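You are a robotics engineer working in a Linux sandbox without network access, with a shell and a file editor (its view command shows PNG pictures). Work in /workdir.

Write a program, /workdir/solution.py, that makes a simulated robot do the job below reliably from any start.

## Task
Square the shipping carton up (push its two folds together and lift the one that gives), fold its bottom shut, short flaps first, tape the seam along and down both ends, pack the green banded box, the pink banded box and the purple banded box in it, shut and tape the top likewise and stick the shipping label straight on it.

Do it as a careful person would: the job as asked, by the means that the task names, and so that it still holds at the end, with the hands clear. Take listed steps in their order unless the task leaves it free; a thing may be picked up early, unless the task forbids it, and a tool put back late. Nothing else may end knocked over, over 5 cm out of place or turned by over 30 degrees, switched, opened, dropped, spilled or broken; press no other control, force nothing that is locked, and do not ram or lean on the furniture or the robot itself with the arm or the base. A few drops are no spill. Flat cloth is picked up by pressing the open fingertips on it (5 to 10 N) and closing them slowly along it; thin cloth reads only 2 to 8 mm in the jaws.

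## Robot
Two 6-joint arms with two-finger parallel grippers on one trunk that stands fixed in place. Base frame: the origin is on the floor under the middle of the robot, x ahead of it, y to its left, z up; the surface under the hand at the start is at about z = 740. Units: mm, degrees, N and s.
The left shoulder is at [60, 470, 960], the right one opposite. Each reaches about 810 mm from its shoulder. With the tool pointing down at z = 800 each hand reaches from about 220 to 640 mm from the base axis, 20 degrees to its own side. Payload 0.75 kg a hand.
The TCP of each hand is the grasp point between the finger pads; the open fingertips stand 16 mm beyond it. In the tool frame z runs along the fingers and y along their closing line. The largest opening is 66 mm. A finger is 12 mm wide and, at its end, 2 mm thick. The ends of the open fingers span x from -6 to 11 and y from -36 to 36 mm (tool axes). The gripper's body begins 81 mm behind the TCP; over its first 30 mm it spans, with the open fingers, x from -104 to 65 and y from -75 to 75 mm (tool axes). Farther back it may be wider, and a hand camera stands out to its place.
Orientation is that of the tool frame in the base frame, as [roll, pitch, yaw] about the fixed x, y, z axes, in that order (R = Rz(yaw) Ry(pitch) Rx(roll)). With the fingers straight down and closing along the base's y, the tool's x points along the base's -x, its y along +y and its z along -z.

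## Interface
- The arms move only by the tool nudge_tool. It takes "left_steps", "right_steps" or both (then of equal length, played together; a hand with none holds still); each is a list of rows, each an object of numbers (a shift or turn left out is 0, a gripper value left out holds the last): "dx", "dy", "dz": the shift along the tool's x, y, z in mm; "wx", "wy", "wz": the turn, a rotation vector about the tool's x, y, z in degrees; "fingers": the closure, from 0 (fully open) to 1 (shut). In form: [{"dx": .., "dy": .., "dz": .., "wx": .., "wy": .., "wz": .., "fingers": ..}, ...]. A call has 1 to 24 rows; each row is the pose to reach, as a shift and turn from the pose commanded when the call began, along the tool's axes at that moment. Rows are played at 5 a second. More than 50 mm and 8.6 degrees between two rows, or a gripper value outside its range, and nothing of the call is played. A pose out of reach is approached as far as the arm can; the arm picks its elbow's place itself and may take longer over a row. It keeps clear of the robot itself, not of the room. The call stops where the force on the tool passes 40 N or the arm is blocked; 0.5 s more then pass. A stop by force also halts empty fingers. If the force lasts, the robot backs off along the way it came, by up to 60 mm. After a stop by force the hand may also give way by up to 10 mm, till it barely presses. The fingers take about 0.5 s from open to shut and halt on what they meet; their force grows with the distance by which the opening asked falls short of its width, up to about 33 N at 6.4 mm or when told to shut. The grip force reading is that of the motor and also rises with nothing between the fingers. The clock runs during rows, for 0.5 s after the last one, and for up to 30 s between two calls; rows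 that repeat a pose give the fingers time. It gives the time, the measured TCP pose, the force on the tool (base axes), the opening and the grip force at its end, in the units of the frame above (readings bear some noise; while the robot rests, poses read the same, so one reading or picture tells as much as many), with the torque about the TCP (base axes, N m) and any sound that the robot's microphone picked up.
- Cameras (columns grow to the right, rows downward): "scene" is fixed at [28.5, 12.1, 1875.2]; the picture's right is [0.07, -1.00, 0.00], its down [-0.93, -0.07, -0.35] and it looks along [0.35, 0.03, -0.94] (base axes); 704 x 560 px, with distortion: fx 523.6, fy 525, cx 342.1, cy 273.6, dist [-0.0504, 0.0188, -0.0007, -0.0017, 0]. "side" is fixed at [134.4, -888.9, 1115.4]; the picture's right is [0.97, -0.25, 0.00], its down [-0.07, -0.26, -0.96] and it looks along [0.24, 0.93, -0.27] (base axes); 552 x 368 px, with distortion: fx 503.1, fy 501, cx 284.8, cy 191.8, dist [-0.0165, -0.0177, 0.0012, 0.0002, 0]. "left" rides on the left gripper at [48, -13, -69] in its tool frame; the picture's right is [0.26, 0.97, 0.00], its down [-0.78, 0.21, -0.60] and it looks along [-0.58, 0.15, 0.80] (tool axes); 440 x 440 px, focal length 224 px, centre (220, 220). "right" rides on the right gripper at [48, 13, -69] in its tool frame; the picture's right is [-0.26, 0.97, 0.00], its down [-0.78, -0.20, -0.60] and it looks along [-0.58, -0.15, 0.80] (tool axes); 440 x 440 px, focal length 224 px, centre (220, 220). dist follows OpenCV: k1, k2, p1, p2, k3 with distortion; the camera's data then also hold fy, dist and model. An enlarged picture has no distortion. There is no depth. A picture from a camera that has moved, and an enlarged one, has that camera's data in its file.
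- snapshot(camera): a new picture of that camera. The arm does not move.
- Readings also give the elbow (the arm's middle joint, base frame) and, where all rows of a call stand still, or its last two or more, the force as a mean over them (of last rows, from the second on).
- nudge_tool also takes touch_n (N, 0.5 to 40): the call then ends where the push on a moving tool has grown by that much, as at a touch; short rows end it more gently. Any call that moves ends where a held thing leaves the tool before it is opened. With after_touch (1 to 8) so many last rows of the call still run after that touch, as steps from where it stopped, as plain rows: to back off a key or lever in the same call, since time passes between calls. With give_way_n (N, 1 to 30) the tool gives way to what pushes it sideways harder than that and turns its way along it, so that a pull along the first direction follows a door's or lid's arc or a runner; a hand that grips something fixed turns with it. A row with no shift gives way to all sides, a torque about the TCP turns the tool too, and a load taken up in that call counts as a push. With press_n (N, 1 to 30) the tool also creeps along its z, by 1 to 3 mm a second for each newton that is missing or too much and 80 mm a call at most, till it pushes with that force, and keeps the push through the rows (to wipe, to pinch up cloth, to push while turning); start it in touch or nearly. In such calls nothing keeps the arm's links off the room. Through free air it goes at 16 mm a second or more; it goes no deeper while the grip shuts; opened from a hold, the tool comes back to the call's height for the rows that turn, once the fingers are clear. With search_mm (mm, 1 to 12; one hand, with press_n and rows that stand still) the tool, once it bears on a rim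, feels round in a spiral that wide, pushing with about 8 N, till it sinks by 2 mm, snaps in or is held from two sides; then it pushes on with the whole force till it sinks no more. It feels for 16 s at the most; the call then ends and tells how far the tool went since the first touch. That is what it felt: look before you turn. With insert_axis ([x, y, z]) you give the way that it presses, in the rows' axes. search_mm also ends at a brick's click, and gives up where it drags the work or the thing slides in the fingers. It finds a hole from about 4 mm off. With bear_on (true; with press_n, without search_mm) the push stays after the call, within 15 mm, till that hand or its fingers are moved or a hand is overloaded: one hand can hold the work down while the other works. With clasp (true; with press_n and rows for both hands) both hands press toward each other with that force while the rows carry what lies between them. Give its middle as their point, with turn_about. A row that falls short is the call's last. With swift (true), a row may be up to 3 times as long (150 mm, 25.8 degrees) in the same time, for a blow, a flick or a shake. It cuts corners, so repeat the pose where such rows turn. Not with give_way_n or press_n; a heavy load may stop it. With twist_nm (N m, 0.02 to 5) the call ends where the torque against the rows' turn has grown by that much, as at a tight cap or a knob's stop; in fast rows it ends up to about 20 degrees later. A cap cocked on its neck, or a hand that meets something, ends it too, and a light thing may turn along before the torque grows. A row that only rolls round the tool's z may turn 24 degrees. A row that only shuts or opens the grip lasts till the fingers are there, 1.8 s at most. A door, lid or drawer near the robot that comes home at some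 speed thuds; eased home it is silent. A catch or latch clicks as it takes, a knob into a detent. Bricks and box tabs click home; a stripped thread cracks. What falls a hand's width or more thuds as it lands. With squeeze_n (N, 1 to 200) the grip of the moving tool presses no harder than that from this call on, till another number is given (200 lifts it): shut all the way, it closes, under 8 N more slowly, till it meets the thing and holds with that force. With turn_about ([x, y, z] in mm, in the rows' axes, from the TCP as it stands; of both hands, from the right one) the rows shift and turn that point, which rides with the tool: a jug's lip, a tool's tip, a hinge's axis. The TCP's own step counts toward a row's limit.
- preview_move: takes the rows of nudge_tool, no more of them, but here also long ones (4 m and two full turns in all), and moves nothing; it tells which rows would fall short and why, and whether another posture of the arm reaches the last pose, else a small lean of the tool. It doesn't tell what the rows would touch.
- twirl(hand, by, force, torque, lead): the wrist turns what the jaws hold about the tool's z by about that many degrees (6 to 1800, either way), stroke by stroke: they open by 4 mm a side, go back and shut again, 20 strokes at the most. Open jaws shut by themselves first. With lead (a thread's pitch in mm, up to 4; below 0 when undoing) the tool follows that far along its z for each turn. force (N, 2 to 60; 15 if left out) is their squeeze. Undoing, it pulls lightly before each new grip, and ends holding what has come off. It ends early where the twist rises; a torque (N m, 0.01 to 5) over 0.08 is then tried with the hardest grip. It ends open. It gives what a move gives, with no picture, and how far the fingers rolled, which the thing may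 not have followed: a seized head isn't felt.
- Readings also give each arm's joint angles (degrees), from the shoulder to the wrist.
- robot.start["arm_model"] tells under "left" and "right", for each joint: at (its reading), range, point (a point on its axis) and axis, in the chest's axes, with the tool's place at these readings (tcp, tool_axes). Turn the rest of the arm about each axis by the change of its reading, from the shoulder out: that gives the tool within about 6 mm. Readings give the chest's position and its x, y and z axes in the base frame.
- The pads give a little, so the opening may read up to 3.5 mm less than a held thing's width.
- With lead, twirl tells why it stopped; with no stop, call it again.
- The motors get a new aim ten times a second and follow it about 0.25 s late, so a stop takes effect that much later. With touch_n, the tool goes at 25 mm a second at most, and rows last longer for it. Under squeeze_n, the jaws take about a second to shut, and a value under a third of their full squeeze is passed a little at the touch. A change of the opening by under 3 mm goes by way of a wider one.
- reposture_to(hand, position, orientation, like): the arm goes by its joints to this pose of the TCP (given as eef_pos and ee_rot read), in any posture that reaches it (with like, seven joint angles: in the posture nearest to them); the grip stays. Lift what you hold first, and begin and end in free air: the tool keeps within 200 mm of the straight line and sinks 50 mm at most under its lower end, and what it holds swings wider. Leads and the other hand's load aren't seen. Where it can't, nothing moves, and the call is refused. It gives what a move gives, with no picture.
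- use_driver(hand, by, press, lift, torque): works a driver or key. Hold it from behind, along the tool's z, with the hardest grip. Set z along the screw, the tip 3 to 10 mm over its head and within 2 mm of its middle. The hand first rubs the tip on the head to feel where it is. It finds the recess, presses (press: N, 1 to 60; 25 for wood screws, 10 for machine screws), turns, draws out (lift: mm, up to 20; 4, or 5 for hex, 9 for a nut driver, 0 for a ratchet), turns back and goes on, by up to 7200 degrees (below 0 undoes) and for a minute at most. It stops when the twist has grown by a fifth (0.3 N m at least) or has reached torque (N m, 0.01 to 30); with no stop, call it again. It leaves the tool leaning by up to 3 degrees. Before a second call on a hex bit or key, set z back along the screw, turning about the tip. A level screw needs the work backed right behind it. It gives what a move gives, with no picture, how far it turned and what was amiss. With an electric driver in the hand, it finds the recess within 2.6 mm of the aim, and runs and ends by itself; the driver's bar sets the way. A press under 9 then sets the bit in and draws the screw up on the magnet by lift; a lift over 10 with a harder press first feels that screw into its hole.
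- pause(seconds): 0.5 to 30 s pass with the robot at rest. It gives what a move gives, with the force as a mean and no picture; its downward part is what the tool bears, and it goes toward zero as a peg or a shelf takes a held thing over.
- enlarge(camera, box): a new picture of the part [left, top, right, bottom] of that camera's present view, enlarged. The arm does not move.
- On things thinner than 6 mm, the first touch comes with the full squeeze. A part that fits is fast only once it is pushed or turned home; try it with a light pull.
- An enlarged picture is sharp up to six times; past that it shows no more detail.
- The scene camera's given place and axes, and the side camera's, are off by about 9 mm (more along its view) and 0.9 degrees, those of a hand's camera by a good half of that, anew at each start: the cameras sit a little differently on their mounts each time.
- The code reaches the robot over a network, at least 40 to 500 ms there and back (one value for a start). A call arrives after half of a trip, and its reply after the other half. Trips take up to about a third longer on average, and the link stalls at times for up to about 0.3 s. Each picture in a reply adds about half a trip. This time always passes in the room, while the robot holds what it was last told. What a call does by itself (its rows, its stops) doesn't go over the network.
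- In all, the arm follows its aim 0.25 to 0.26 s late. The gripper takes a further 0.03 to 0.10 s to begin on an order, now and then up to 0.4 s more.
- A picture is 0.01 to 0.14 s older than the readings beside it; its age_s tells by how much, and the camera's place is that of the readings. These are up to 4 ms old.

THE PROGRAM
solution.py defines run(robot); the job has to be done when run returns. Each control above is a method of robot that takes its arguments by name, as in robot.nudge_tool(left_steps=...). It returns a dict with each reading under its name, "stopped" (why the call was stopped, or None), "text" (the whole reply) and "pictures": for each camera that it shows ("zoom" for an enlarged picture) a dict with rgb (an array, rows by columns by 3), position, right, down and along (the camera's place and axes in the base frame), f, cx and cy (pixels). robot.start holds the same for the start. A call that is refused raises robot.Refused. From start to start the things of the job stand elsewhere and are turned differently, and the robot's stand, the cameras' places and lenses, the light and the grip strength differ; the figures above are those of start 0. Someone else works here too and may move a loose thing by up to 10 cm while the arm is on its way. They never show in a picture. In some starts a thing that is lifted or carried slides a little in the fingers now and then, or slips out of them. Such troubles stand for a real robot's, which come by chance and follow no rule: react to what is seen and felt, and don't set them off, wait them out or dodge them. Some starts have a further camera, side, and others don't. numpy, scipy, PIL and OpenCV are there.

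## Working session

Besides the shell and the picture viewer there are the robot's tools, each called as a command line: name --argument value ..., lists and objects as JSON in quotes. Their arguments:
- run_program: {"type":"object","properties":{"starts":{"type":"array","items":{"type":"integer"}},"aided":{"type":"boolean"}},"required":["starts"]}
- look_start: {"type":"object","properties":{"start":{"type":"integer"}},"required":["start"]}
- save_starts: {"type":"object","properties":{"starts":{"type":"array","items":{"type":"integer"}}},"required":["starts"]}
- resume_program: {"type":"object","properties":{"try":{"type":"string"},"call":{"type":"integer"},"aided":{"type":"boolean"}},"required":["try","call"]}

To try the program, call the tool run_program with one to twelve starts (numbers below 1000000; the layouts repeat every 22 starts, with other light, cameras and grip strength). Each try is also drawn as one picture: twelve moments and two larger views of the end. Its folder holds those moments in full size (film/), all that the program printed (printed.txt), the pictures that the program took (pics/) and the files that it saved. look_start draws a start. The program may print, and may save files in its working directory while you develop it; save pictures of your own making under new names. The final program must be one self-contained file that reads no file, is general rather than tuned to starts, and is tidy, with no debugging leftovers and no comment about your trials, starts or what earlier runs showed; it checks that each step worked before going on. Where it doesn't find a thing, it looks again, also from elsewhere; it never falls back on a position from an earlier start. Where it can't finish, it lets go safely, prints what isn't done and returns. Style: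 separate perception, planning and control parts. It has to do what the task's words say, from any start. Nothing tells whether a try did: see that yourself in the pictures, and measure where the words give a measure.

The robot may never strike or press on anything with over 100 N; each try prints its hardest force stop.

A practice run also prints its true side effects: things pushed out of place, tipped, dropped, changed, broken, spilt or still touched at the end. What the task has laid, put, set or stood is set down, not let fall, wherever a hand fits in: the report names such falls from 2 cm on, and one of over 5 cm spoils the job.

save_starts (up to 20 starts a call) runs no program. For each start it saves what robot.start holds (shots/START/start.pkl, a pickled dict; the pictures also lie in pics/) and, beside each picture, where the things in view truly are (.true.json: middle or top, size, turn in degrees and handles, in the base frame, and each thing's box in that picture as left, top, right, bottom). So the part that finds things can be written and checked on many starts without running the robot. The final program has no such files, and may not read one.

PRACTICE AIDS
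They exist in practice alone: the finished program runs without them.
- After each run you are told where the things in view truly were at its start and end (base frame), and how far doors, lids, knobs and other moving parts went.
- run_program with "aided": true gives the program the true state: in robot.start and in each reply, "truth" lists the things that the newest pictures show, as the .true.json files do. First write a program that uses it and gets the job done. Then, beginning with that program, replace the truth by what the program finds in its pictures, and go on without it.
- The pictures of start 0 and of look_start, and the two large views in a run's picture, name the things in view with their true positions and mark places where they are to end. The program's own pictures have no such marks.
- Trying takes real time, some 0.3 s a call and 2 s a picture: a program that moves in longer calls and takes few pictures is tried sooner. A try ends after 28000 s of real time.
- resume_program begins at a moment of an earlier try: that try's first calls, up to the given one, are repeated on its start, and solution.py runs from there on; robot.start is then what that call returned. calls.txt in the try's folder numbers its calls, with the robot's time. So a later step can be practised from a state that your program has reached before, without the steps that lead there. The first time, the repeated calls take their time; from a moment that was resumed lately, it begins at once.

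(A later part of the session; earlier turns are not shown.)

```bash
                self.roll(face.roller(start, 15))
                motion.settle(["right"], 2.5, 3)
                out = 0.0
            out += motion.bear(2 if face.side else 1, right=face.roller(start, out, force))["right"] @ face.normal
            if face.side > 0:
                self.roll(face.roller(start - 22, out, force), step=3)
            if self.right.error[2] > 20:                    # caught on the rim
                start, left_at = start - 10, start
            else:
                self.roll(face.roller(end, out, force), step=3 if face.side else 5)
                left_at, rips = end, motion.sounds[first:].count("rip")
                log('>> tape', face.side, end, 'out %.0f' % out, self.right.error @ face.pose.R, self.right.width, ''.join(s[0] for s in motion.sounds[first:]))
                if rips >= 2 or (rips and again and not face.side):
                    return out
            self.roll(face.roller(left_at, 15))
            out = None
        raise Trouble("the tape does not take")

    def tape(self):
        """Roll the tape up one end, along the seam and down the other end while the left hand holds the flaps down."""
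        motion, pose = self.motion, self.find_carton()
        if apart(self.place, TAPING_PLACE) > 44:
            raise Trouble("the carton has moved")

        def gun_at(*where, **aside):
            return rolling(pose, self.gun_grip, *where, **aside)
        motion.move(right=gun_at(-195, 80, -10, y=60), step=15, turn=5)
        self.face = Face(pose, self.gun_grip, -1)
        motion.travel(left=astride_seam(pose, 95))
        pose = self.check_carton()
        motion.settle(["left"], 2)
        motion.move(left=[astride_seam(pose, 32, 3), astride_seam(pose, 3, 8)], step=8, free=False)
        top = motion.bear(left=astride_seam(pose, 0, 18))["left"][2]
        log('>> top', top)
        if top > 15:
            raise Trouble("the flaps do not lie flat")
        first, lid, last = (Face(pose, self.gun_grip, side) for side in (-1, 0, 1))
        motion.move(right=[gun_at(-165, 40, -30), first.roller(13, 15)], step=15, turn=5)
        self.lay_tape(first, 13, 58)
        self.roll(first.roller(62, 2), gun_at(-136, 83, -45), lid.roller(-104, 10), step=4)
        out = motion.bear(1, right=lid.roller(-104, 2, lid.forces[0]))["right"][2] + 2
        out = self.lay_tape(lid, -104, -55, out)
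        self.carton = Carton(SHUT, self.carton.lower)
        motion.move(left=[astride_seam(pose, top), astride_seam(pose, 40), beside_seam(pose, 31)], free=False)
        motion.bear(left=beside_seam(pose, top, 18))
        for start, end in ((-55, 0), (0, 56), (56, 112)):
            out = self.lay_tape(lid, start, end, out)
        self.roll(lid.roller(116, out + 2), gun_at(126, ON_TOP + out + 4, 45), gun_at(146, ON_TOP + out, 62),
                  last.roller(62, 15))
        self.lay_tape(last, 49, 8)

    def leave_seam(self):
        """Lift the gun off the carton, which snaps the tape, and then the left hand."""
        motion, face = self.motion, self.face
        if face is None or self.right.width < 12:
            return
        pose, roller, self.face = face.pose, self.right.aim, None
        off = Stop(roller.pose.shifted(face.normal * 24 + Z * 8), at=roller.at)
        x = (pose.inverse() @ (off.pose @ off.at))[0]
        self.roll(off, rolling(pose, self.gun_grip, x, 120, np.interp(x, (-160, 160), (-20, 30))), step=10)
        motion.move(right=rolling(pose, self.gun_grip, min(x, -60), 120, -3))
        motion.move(left=[self.left.pose, self.left.pose.shifted(Z * 70)], free=False)
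        motion.travel(left=REST["left"])
        motion.move(right=rolling(pose, self.gun_grip, -195, 120, -10, 40), step=15, turn=5)

    # -- Packing
    def pack(self, colour):
        if colour in self.things:
            self.bring(PACKING_PLACE, 26)
            self.take_box(colour)
            self.lower_box(SLOTS[colour])
            del self.things[colour]
            self.motion.travel(left=REST["left"])
        pose = self.find_carton()
        view = self.eyes.scene(pose.p, 220)
        _, unlike = spot_box(view, colour, pose @ slot_frame(SLOTS[colour]).p, 35, TABLE + 2 * CARD + BOX[2])
        log('>> packed', _, unlike)

    def take_box(self, colour):
        motion, arm = self.motion, self.left
        place = self.home_in("left", colour, lambda place: Stop(over_box(place, 70), 0))
        grasp = box_grasp(box_frame(place))
        motion.move(left=grasp.shifted((Z - grasp.R @ Y * grasp.R[2, 1]) * 35))
        motion.settle(["left"])
        motion.move(left=grasp, step=8)
        motion.settle(["left"], 2, 1)
        width = motion.grip("left", 1)
        log('>> box width', width, motion.reply['left_grip_force'])
        if not 48 < width < 60:
            motion.grip("left", 0)
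            raise Trouble("the %s was missed" % TITLES[colour])
        self.held_box = colour, BOX_GRIP
        arm.load, arm.load_at = BOX_WEIGHT, BOX_GRIP.inverse() @ (Z * BOX[2] / 2)
        motion.move(left=[over_box(place, 20), over_box(place, 135)], step=20, free=False)

    def check_box(self):
        """Measure how the box sits in the fingers now; gives the grip."""
        colour, grip = self.held_box
        seen = locate_held_box(self.eyes.hand("left"), self.left.pose, grip)
        log('>> held', seen.numbers, '%.2f %.2f' % (seen.in_sight, seen.fitting))
        if self.left.width < 45:
            raise Trouble("the %s slipped out of the fingers" % TITLES[colour])
        if seen.sure(0.25, 0.6):
            self.held_box = colour, slid(grip, seen.numbers)
        return self.held_box[1]

    def lower_box(self, slot):
        """Take the box past the flaps into its slot, looking at it on the way, and lift it again if it catches."""
        motion, arm, pose = self.motion, self.left, self.find_carton()
        if apart(self.place, PACKING_PLACE) > 52:
            raise Trouble("the carton has moved")

        def at(*where, **how):
            return in_slot(pose, self.held_box[1], slot, *where, **how)
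        motion.move(left=[Pose(OVER_THE_TABLE, at(0).R), at(224, 15, 12, 0)], turn=8)
        pose = self.check_carton()
        self.check_box()
        motion.move(left=at(222, 15, 12, 0))
        motion.settle(["left"], 2)
        motion.move(left=[at(190, 15, 12, 0), at(185, 15, -6, 0), at(178, 0, -6, 0)], step=8, turn=4, free=False)
        for height, tilt in ((135, 10), (85, 15), (12, 15)):
            self.check_box()
            motion.move(left=at(height, tilt=tilt), step=12, free=False)
            log('>> down', height, arm.error)
            if arm.error[2] > 8:
                raise Trouble("the box catches on the carton")
        self.check_box()
        self.release_box(at(-3))
        back = at(0) if self.held_box else arm.goal
        back = back.shifted(back.R @ Z * -30)
        motion.move(left=[back, back.shifted(Z * 120)], step=12)

    def release_box(self, pose):
        self.left.load = 0.0
        self.motion.move(left=[pose] * 2, step=5, free=False)
        self.motion.grip("left", 0)
        self.held_box = None

    def put_box_back(self):
        motion, arm = self.motion, self.left
        if self.held_box is None or arm.width < 45:
            return
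        colour, grip = self.held_box
        place = self.things[colour]
        if np.linalg.norm(arm.pose.p[:2] - place[:2]) > 60:
            upright = level(0, 0, 0, heading(arm.pose.R[:2, 1]) - 90).R @ grip.R
            motion.move(left=[Pose((*arm.pose.p[:2], max(arm.pose.p[2], OVER_THE_TABLE[2])), upright),
                              Pose(OVER_THE_TABLE, upright), over_box(place, 135)], step=12, free=False)
        grasp = box_grasp(box_frame(place)) @ BOX_GRIP.inverse() @ self.check_box()
        motion.move(left=grasp.shifted(Z * 15), step=15)
        self.release_box(grasp.shifted(Z * -3))
        motion.move(left=over_box(place, 70), step=12)

    # -- Labelling
    def label(self):
        if "label" in self.things:
            self.bring(TAPING_PLACE, 35)
            self.take_label()
            self.stick_label()
        spot = self.find_carton() @ LABEL_PLACE
        wanted = vec(*spot.p[:2], heading(spot.R[:, 0]))
        seen = locate(self.eyes.scene(spot.p, 150), standing_on(spot.p[2], LABEL_FACE), wanted, (20, 20, 10), 42, 24, BLUE)
        log('>> label', spot.inverse() @ vec(*seen.numbers[:2], spot.p[2]), seen.numbers[2] - wanted[2], '%.2f %.2f' % (seen.in_sight, seen.fitting))
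        if not seen.sure():
            raise Trouble("the label is not on the carton")
        self.things.pop("label", None)
        if abs(seen.numbers[2] - wanted[2]) > 8:
            raise Trouble("the label sits askew")

    def take_label(self):
        motion = self.motion
        label = label_frame(self.home_in("right", "label",
                                         lambda place: Stop(label_frame(place) @ tip_at((-20, 0, 90), aim(0, 70, 90)), 0.45)))
        pinch = pinching(label, PINCH, 0, 34, 36).pose
        before = pinch.shifted(label.R @ vec(-26, 0, 9))
        motion.travel(right=before.shifted(label.R @ vec(20, 0, 70)))
        motion.move(right=before)
        motion.settle(["right"])
        motion.move(right=pinch, step=8)
        motion.settle(["right"])
        log('>> label width', motion.grip("right", 1))
        motion.move(right=[pinch.shifted(Z * 35), pinch.shifted(vec(-20, 0, 100))], step=6, free=False)
        self.eyes.hand("right")
        motion.travel(right=tip_at((450, -380, 1010), aim(14, 65, 90)))

    def stick_label(self):
        """Lay the label's free end down first, dab it, let go and dab the rest."""
        motion = self.motion

        def dab(x):
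            motion.move(left=dabbing(spot, x, 12), step=10, free=False)
            motion.bear(left=dabbing(spot, x, 0, 6))

        def lift(x):
            motion.move(left=[dabbing(spot, x, 0), dabbing(spot, x, 12)], step=8, free=False)
        motion.move(right=tip_at((450, -250, 1000), aim(80, 55, 90)), turn=8)
        spot = self.find_carton() @ LABEL_PLACE
        motion.move(right=pinching(spot, -22, 110, 32, 0), turn=8)
        spot = self.find_carton() @ LABEL_PLACE
        motion.move(right=pinching(spot, -20, 80, 32, 0))
        motion.settle(["right"])
        self.eyes.hand("right")
        motion.move(right=[pinching(spot, *stop, 0) for stop in ((-19, 58, 32), (-30, 42, 30), (-42, 22, 27), (-47, 8, 25))],
                    step=5, free=False)
        motion.travel(left=dabbing(spot, 35, 50))
        dab(35)
        lift(35)
        dab(0)
        motion.move(right=[pinching(spot, -47, 12, 25, 8), pinching(spot, -47, 16, 25, 16)], step=3, free=False)
        motion.move(right=pinching(spot, -100, 16, 25, 16), step=4, free=False)
        motion.move(right=pinching(spot, -100, 30, 35, 16).shifted(vec(0, -90, 70)))
        lift(0)
        for x in (-25, -48):
            dab(x)
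            lift(x)
        motion.move(left=dabbing(spot, -48, 70))
        self.rest()


def run(robot):
    job = Job(robot)
    steps = job.steps()
    for index, (words, step) in enumerate(steps):
        setback = job.persist(step)
        if setback:
            print("Stopped while %s: %s." % (words, setback))
            print("Not done: %s." % "; ".join(words for words, _ in steps[index:]))
            return
    print("The carton is packed, taped and labelled.")
E
cat tmp/head.py tmp/mid.py tmp/tail.py > src/f_job.py
PYTHONPATH=. python3 - <<'E'
from sub import sub, between
sub('f','''        back = at(0) if self.held_box else arm.goal
        back = back.shifted(back.R @ Z * -30)
''','''        back = arm.goal.shifted(arm.goal.R @ Z * -30)
''')
sub('f','''    def fold_bottom_shorts(self):''','''    def fold_bottom(self):
        if self.carton.upper != SPRUNG:
            self.bring(FOLDING_PLACE, 26)
            self.fold_bottom_shorts()
            self.bring(FOLDING_PLACE, 30)
            self.fold_bottom_longs()
        self.find_carton()

    def fold_bottom_shorts(self):''')
sub('f','''    def fold_top(self):
''','''    def fold_top(self):
        if self.carton.upper != SPRUNG:
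            self.bring(PACKING_PLACE, 30)
            self.fold_over_goods()
        self.find_carton()

    def fold_over_goods(self):
''')
sub('b','''ROLLER_RADIUS = 13.0
''','''ROLLER_RADIUS = 13.0
TITLES = {"green": "green banded box", "pink": "pink banded box", "purple": "purple banded box",
          "gun": "tape gun", "label": "label"}
''')
sub('d','''def raising_gun(''','''def gun_frame(place):
    return level(place[0], place[1], BOARDS, place[2])


def raising_gun(''')
sub('d','''def pinching(''','''def label_frame(place):
    return level(place[0], place[1], FEEDER_TOP, place[2])


def pinching(''')
sub('d','''SLOTS = {''','''OVER_THE_TABLE = vec(380, 340, 1080)            # the TCP between the boxes and the carton, with a box above the flaps
SLOTS = {''')
sub('d','''def in_slot(''','''def slot_frame(slot, tilt=0.0):
    return level((84 if tilt else 70) * slot, 0, 2 * CARD - LID, -90)


def in_slot(''')
sub('d','return pose @ level((84 if tilt else 70) * slot, 0, 2 * CARD - LID, -90) @ box @ grip','return pose @ slot_frame(slot, tilt) @ box @ grip')
# debugging runner
s=open('exp/dbg.py').read(); i=s.index('def run(robot):')
s=s[:i]+'''def last(job):
    pose=job.find_carton(); job.eyes.scene(pose.p,170)
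    job.motion.travel(left=pose@tip_at((160,20,70),aim(190,60))); job.eyes.hand("left"); job.rest()
    job.motion.travel(right=pose@tip_at((-170,30,90),aim(-40,70))); job.eyes.hand("right"); job.rest()
def stages(job): return dict(zip(ALL.split(),[s for _,s in job.steps()]+[lambda:last(job)]))
def run(robot):
    r=Spy(robot); todo=(STAGES or ALL).split()
    if RESUME: job,name=restore(r); todo=todo[todo.index(name)+1:]
    else: job=Job(r)
    for f in todo:
        log('>> ====',f,'#%d'%r.n,'t%.0f'%job.motion.reply['time']); NOW[0]=f
        e=job.persist(stages(job).get(f) or (lambda:globals()[f](job)),TRIES)
        if e: log('>> TROUBLE',e); print('TROUBLE in',f,e); break
        open('ck_%s.txt'%f,'w').write('%d %s'%(r.n,dumps((f,r.n,{h:a.__dict__ for h,a in job.motion.arms.items()},{k:v for k,v in job.eyes.__dict__.items() if k!='motion'},{k:v for k,v in job.__dict__.items() if k not in('motion','eyes','left','right')}))))
ALL='calibrate stock square stand bottom seal flip green pink purple top seal2 label last'
STAGES=''; TRIES=3
'''
s=s.replace("    job.eyes.__dict__.update(eyes); job.__dict__.update(rest)\n","    job.eyes.__dict__.update(eyes); job.__dict__.update(rest)\n    if job.carton.roll: job.carton=SLEEVE\n")
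open('exp/dbg.py','w').write(s)
E
./mk.sh ""; cat tmp/t5.py | head -20; grep -n "def square" -A18 src/f_job.py
```

```text
exec(open('/workdir/off.py').read()); sys.path.insert(0,'/workdir'); from tr import *
def layout(s):
    T=truth(s); boxes=[vec(*T[c+' banded box']['centre'][:2],T[c+' banded box']['yaw']) for c in BAND_TONES]; l=T['shipping label']; L=level(*l['centre'][:2],0,l['yaw']+90)
    return boxes,vec(*(L@vec(1,145,0))[:2],l['yaw']+95),vec(*l['centre'][:2],l['yaw']+90)
def comp(plan):
    o=[]
    for h,s in zip(HANDS,plan.at_folds(plan.HEIGHTS,0,1,90)):
        q=inverse(h,s.pose); J=jacobian(h,q,s.pose@s.at); d=J@((s.push@J)/1000/STIFFNESS); o+=[np.linalg.norm(d)]
    return o
if __name__=='__main__':
  for s in range(22):
    O=obstacles(*layout(s)); t=time.time(); p,asd=squaring_place(O); plan=Squaring(p,asd); hand=skin(hand_solids(0))
    stops=plan.at_folds(plan.HEIGHTS,out=12)+plan.opened(35,0)+plan.opened(60,0)+plan.opened(85,0)
    print(s,p,asd,np.round(comp(plan),1).tolist(),round(min(o.distance(stops[1].pose@vec(11,0,16)-Z*50) for o in O)),[round(min(o.distance(st.pose@hand) for o in O if o.high[2]>746)) for st in stops],round(min(o.distance(skin(flat_carton(p))*[1,1,0]+[0,0,700]) for o in O)),'%.1fs'%(time.time()-t))
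305:    def square(self):
306-        """Open the sleeve and bend it past square for as long as it takes to stay so."""
307-        motion, plan = self.motion, self.open_sleeve()
308-        motion.together([plan.opened(*step) for step in ((35, 7), (44, 6), (53, 5), (62, 4), (75, 3), (90, 3))],
309-                        step=10, turn=4, free=False)
310-        for seconds in (22, 8, 8):
311-            self.place = np.r_[plan.END, 82]
312-            motion.together([plan.opened(angle, 3) for angle in range(90, 141, 10)], step=10, turn=4, free=False)
313-            motion.wait(seconds)
314-            motion.together([plan.opened(angle, 2) for angle in (130, 120, 110, 100)]
315-                            + [plan.opened(92, 0), plan.opened(92, 0, 20)], step=10, turn=4, free=False)
316-            self.find_carton()
317-            if self.place[3] > 78:
318-                motion.together([shifted(plan.opened(92, 0, 30), Z * 170, Z * 40)])
319-                return
320-        raise Trouble("the carton does not stay square")
321-
322-    # -- Folding
323-    def fold_bottom(self):
```

```bash
cd /workdir && ls && wc -l src/* && cat mk.sh && cat exp/dbg.py && cat dry.py
```

```text
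dry.py
exp
kin.py
lg.sh
lint.py
mk.sh
mm.py
mont.py
off.py
old
pics
pv.sh
runs
shots
sm.sh
solution.py
src
start0
sub.py
tmp
tr.py
  170 src/a_geometry.py
  120 src/b_things.py
  292 src/c_perception.py
  373 src/d_planning.py
  275 src/e_motion.py
  685 src/f_job.py
 1915 total
#!/bin/bash
# mk.sh "exp files" ["stages"] [run-dir-glob stage]... : several checkpoints may be embedded
cd /workdir; cat src/[a-y]_*.py exp/dbg.py $(for e in $1; do echo exp/$e.py; done) > solution.py
[ -n "$2" ] && echo "STAGES='$2'" >> solution.py
echo "RESUME=[]" >> solution.py; shift; shift
while [ -n "$1" ]; do for f in $(ls runs/$1*/ck_$2.txt); do echo "RESUME+=['$(cut -d' ' -f2 $f)']" >> solution.py; echo resume $(dirname $f) call $(cut -d' ' -f1 $f); done; shift; shift; done
python3 lint.py solution.py

# ---- debugging aids (never in the final program)
import pickle, json, time, base64, io
np.set_printoptions(precision=1, suppress=True, linewidth=250)
_L = []
def log(*a):
    if not _L: _L.append(open('log.txt', 'w', buffering=1))
    print(*a, file=_L[0])
class Spy:
    def __init__(s, robot):
        s.r = robot; s.start = robot.start; s.Refused = robot.Refused; s.T = {}; s.fresh = set(); s.n = 0; s.pic=None
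        s.cams = dict(robot.start.get('pictures', {})); s.note(robot.start)
    def note(s, r):
        if r.get('pictures'): s.fresh=set()
        for x in r.get('truth') or []:
            n = x['name'].replace('shipping ', '').replace('carton ', ''); s.T[n] = x; s.fresh.add(n)
        for k, c in r.get('pictures', {}).items(): s.cams[k] = s.pic = c
        return r
    def __getattr__(s, k):
        f = getattr(s.r, k)
        def g(**kw):
            s.n += 1
            return s.note(f(**kw))
        return g
_play = Motion.play
def play(self, rows, free):
    want = {h: rows[h][-1].pose for h in rows}
    ok = _play(self, rows, free)
    for h in rows:
        a = self.arms[h]; t = want[h] @ vec(0, 0, TIP)
        log('  #%d t%.0f %s tip' % (self.robot.n, self.reply['time'], h[0]), *t.round().astype(int), 'err', *(a.tip - t).round(1), 'r%.1f' % a.pose.gap(want[h])[1], 'F', *a.force.round().astype(int), 'w%.1f' % a.width, 'q', *a.angles.round().astype(int))
    extra = [l[:170] for l in self.reply['text'].split('\n') if not l.startswith(('time', 'left_', 'right_', 'chest', 'right joints', 'left joints', 'truth', 'stops so far'))]
    if extra: log('     !!' if ok and 'heard' in extra[0] else '>>   !! #%d'%self.robot.n, extra)
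    return ok
Motion.play = play
def true_box(T):
    th=[v['now'] if 'back' not in k else 180-v['now'] for k,v in T.items() if k.endswith('wall')]; th=np.mean(th) if th else 90
    u=vec(-cos(th),sin(th),0); A=vec(120,0,0)-82.5*u; B=A-[240,0,0]
    W={'front':((A+B)/2,-Y),'back':((A+B)/2+165*u,Y),'left':(A+82.5*u,vec(sin(th),cos(th),0)),'right':(B+82.5*u,-vec(sin(th),cos(th),0))}
    a,b=[],[]
    for w,(c,n) in W.items():
        k='carton' if w=='front' else w+' wall'
        if k in T: a.append(c+1.75*n); b.append(T[k]['centre'])
        for e,s in (('top',1),('bottom',-1)):
            k='%s %s flap'%(w,e)
            if k in T:
                f=T[k]['now']; h=64.5 if w in('front','back') else 60.7
                a.append(c+s*h*Z+42*(s*Z*cos(f)-n*sin(f))+1.75*n); b.append(T[k]['centre'])
    if len(a)<4: return None,th
    a,b=np.array(a),np.array(b); R=Rotation.align_vectors(b-b.mean(0),a-a.mean(0))[0].as_matrix(); return Pose(b.mean(0)-R@a.mean(0),R),th
def tell(r):
    T={k:r.T[k] for k in r.fresh}; K,th=true_box(T); o=[]
    if K is not None: o+=[K.p,'az %.1f'%heading(K.R[:,0]),'up',(K.R[:,2]*100).round().astype(int),'th %.0f'%th,' '.join('%s=%.0f'%(k[:2]+k.split()[1][0].upper(),v['now']) for k,v in sorted(T.items(),key=lambda kv:kv[0].split()[1:2]+[kv[0]]) if 'flap' in k and abs(v['now'])>2)]
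    return o
def _keep(f):
    def g(self,*a):
        v=f(self,*a); r=self.motion.robot; p=dict(r.pic); p['rgb']=cv2.imencode('.png',p['rgb'])[1]
        pickle.dump(dict(stage=NOW[0],kind=f.__name__,args=a,pic=p,cam=(v.camera.p,v.camera.R),hidden=cv2.imencode('.png',v.hidden)[1],T={k:r.T[k] for k in r.fresh},
            arms={h:(x.angles,x.offset,x.width,x.pose.p,x.pose.R) for h,x in self.motion.arms.items()},mounts={h:(x.p,x.R) for h,x in self.mounts.items()}),open('view_%03d.pkl'%r.n,'wb'))
        if f.__name__=='scene' and r.fresh: log('>>     #%d true'%r.n,*tell(r))
        return v
    return g
Eyes.scene=_keep(Eyes.scene); Eyes.hand=_keep(Eyes.hand); NOW=['']
class Pk(pickle.Pickler):
    def persistent_id(s,o):
        if isinstance(o,Spy): return ('spy',0)
        if isinstance(o,View): return ('View',dict(o.__dict__,logs=None,hidden=o.hidden.shape))
        if not isinstance(o,type) and type(o).__name__ in globals() and globals()[type(o).__name__] is type(o) and type(o) is not Rotation: return (type(o).__name__,o.__dict__)
def dumps(o):
    b=io.BytesIO(); Pk(b).dump(o); return base64.b64encode(b.getvalue()).decode()
class Unp(pickle.Unpickler):
    def persistent_load(s,i):
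        o=object.__new__(globals()[i[0]]); o.__dict__.update(i[1])
        if i[0]=='View': o.hidden=np.zeros(o.hidden,np.uint8)
        return o
def restore(r):
    name,n,arms,eyes,rest=min((Unp(io.BytesIO(base64.b64decode(c))).load() for c in RESUME),key=lambda c:sum(np.abs(c[2][h]['reading'].p-r.start[h+'_eef_pos']).sum() for h in HANDS)); r.n=n
    job=object.__new__(Job); m=job.motion=Motion(r); job.left,job.right=m.left,m.right; job.eyes=object.__new__(Eyes); job.eyes.motion=m
    job.eyes.__dict__.update(eyes); job.__dict__.update(rest)
    if job.carton.roll: job.carton=SLEEVE
    for h in HANDS: m.arms[h].__dict__.update(arms[h])
    return job,name
def last(job):
    pose=job.find_carton(); job.eyes.scene(pose.p,170)
    job.motion.travel(left=pose@tip_at((160,20,70),aim(190,60))); job.eyes.hand("left"); job.rest()
    job.motion.travel(right=pose@tip_at((-170,30,90),aim(-40,70))); job.eyes.hand("right"); job.rest()
def stages(job): return dict(zip(ALL.split(),[s for _,s in job.steps()]+[lambda:last(job)]))
def run(robot):
    r=Spy(robot); todo=(STAGES or ALL).split()
    if RESUME: job,name=restore(r); todo=todo[todo.index(name)+1:]
    else: job=Job(r)
    for f in todo:
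        log('>> ====',f,'#%d'%r.n,'t%.0f'%job.motion.reply['time']); NOW[0]=f
        e=job.persist(stages(job).get(f) or (lambda:globals()[f](job)),TRIES)
        if e: log('>> TROUBLE',e); print('TROUBLE in',f,e); break
        open('ck_%s.txt'%f,'w').write('%d %s'%(r.n,dumps((f,r.n,{h:a.__dict__ for h,a in job.motion.arms.items()},{k:v for k,v in job.eyes.__dict__.items() if k!='motion'},{k:v for k,v in job.__dict__.items() if k not in('motion','eyes','left','right')}))))
ALL='calibrate stock square stand bottom seal flip green pink purple top seal2 label last'
STAGES=''; TRIES=3
# offline reach / clearance check of the whole job for the 22 layouts:  python3 dry.py [layouts] 
exec(open('/workdir/tmp/t5.py').read().split("if __name__")[0])
from scipy.spatial import cKDTree
log=lambda *a:None
def dense(solids,n=3):
    o=[]
    for s in solids:
        for t in np.linspace(0,.5,n): o.append((s[:,None]*t+s[None]*(1-t)).reshape(-1,3))
    return np.unique((np.vstack(o)/4).round(),axis=0)*4 if False else np.unique(np.vstack(o).round(),axis=0)
HS={}
def hand_pts(w):
    w=round(w/6)*6
    if w not in HS: HS[w]=dense(hand_solids(w),2)
    return HS[w]
def boxdist(P,c):
    o=c[0]; A=np.array([c[4]-o,c[2]-o,c[1]-o]); L=np.linalg.norm(A,axis=1); l=(P-o)@(A/L[:,None]).T; b=np.maximum(-l,l-L)
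    return (np.linalg.norm(np.maximum(b,0),axis=1)+np.minimum(b.max(1),0)).min()
class Fake:
    Refused=Exception
    def __init__(s,st): s.start=st
def dry(s,stages):
    st=start(s); T=truth(s); T2={k.replace('shipping ','').replace('carton ',''):v for k,v in T.items()}; K,_=true_box(T2); b,g,l=layout(s)
    if 'red tape gun' in T: g=vec(*T['red tape gun']['centre'][:2],T['red tape gun']['yaw'])
    job=Job(Fake(st)); m=job.motion; job.place=vec(*K.p[:2],heading(K.R[:,0]),2); job.boxes=dict(zip(BAND_TONES,b)); job.gun,job.label=g,l
    there=dict(job.boxes); worst={}; held=[None]; n=[0]
    def note(k,v,lim):
        k=(NOW[0],k)
        if v<lim and v<worst.get(k,(1e9,))[0]: worst[k]=(v,sys._getframe(2).f_back and line())
    def line():
        f=sys._getframe()
        while f and not (f.f_locals.get('self') is job and f.f_code.co_name not in('rest','close_on','home_in')): f=f.f_back
        return SRC[f.f_lineno-1].strip()[:60] if f else ''
    def play(rows,free):
        plans={h:m.arms[h].commands(r,free) for h,r in rows.items()}; n[0]+=1; m.sounds+=['rip']*4
        O=obstacles(there.values(),g,l)
        if held[0]=='gun' or NOW[0].startswith(('take_gun','put_gun')): O=O[:2*len(there)]+O[-2:]
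        C=job.carton.model(job.place) if free else []
        for k in range(len(next(iter(rows.values())))):
            for h in rows:
                a=m.arms[h]; q=plans[h][k][0]; a.angles=q.copy(); a.goal_angles=q; a.aim=rows[h][k]; a.way=plans[h][k][1]
                if a.aim.fingers is not None: a.width=66*(1-a.aim.fingers)
                note(h[0]+' margin',joint_margin(q),5); note(h[0]+' q5',abs(q[4]),13); note(h[0]+' slack',606-np.linalg.norm(arm_points(h,q)[1]-SHOULDER[h]),25)
            P={h:m.arms[h].pose@hand_pts(m.arms[h].width) for h in HANDS}
            F={}
            for h in HANDS:
                e,w,R=arm_points(h,m.arms[h].angles); F[h]=np.vstack([np.linspace(e,w,8),np.linspace(w,w+90*R[:,2],3)])
            note('hands',cKDTree(P['left']).query(P['right'])[0].min(),12)
            note('arms',min(cKDTree(np.vstack([P[h],F[h]])).query(F[o])[0].min() for h,o in(HANDS,HANDS[::-1])),75)
            for h in rows:
                Q=P[h]
                if held[0]=='gun' and h=='right' and job.gun_grip is not None:
                    G=m.right.pose@job.gun_grip.inverse(); Gp=G@np.vstack([dense(GUN_SOLIDS[:1],2),GUN_SOLIDS[1],drum(ROLLER,13,(4,54))]); Q=np.vstack([Q,Gp]) if free else Q
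                    note('gun-left',cKDTree(P['left']).query(Gp)[0].min(),10)
                if held[0] in BAND_TONES and h=='left' and free: Q=np.vstack([Q,m.left.pose@held[1]@dense([block((-73,73),(-28,28),(0,108))],3)])
                for i,o in enumerate(O): note(h[0]+' obst%d'%(i-len(O)),min(o.distance(Q),o.distance(F[h])-35),5 if o.high[2]>746 else 0)
                if len(C): note(h[0]+' carton',min(min(boxdist(Q,c),boxdist(F[h],c)-35) for c in C),6)
                note(h[0]+' wall',620-Q[:,1].max(),0); note(h[0]+' table',Q[:,2].min()-TABLE,-1)
            if NOW[0]=='lay_out' and not free and m.left.tip[2]<755:
                d=m.left.tip-m.right.tip; fp=level(*(m.left.tip+m.right.tip)[:2]/2,745,heading(d))@np.vstack([block(np.linspace(-204,204,25),(-149,149),(0,)),block((-204,204),np.linspace(-149,149,21),(0,))])
                for i,o in enumerate(O[:-1]): note('drag obst%d'%(i-len(O)),o.distance(fp*[1,1,0]),2)
        return True
    m.play=play; m.settle=lambda *a:None; m.wait=lambda s:None
    def grip(h,f):
        a=m.arms[h]; a.width=66*(1-f); held[0]=None
        if f==1 and 'gun' in NOW[0]: a.width=22; held[0]='gun'
        if f==1 and 'pack' in NOW[0]: a.width=54; held[:]=[cur[0],BOX_GRIP.inverse()]
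        return a.width
    m.grip=grip; cur=[None]; pb=job.pack_box
    def pack_box(c,slot): cur[0]=c; del there[c]; pb(c,slot)
    job.pack_box=pack_box
    def find():
        if NOW[0].startswith("over") and 0: pass
        if job.place[3]>80: job.place[3]=90
        return job.carton.pose(job.place)
    job.find_carton=find; job.eyes.hand=job.eyes.scene=lambda *a:None
    def home(h,num,vp,find): m.travel(**{h:vp(num)}); return num
    job.home_in=home; rf=job.raise_fold
    def raise_fold(plan,w): m.together([plan.at_folds(w,9),plan.at_folds(w,0),plan.at_folds(w,0,12,70)],step=10,free=False); return 'open'
    job.raise_fold=raise_fold; NOW[0]='start'; m.travel(0,**REST); m.travel(0,**TUCKED); m.travel(0,**REST)
    for f in stages:
        NOW[0]=f
        try: getattr(job,f.rstrip('23'))()
        except Trouble as e: worst[(f,'TROUBLE '+str(e))]=(0,''); break
    return worst
SRC=''.join(open(f).read() for f in sorted(glob.glob('/workdir/src/[a-y]_*.py'))).split('\n')
def one(s): return dry(s,ALL.split()[2:int(os.environ.get('N',99))])
if __name__=='__main__':
    import multiprocessing as mp
    L=[int(a) for a in sys.argv[1:]] or range(22); A={}
    for s,w in zip(L,mp.Pool(2).map(one,L)):
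        for k,v in w.items(): A.setdefault(k,[]).append((round(v[0]),s,v[1]))
    order=['start']+ALL.split()
    for k in sorted(A,key=lambda k:(order.index(k[0]),k[1])): v=sorted(A[k]); print(*k,'n%d'%len(v),' '.join('%d@%d'%x[:2] for x in v[:4]),'|',v[0][2])
```

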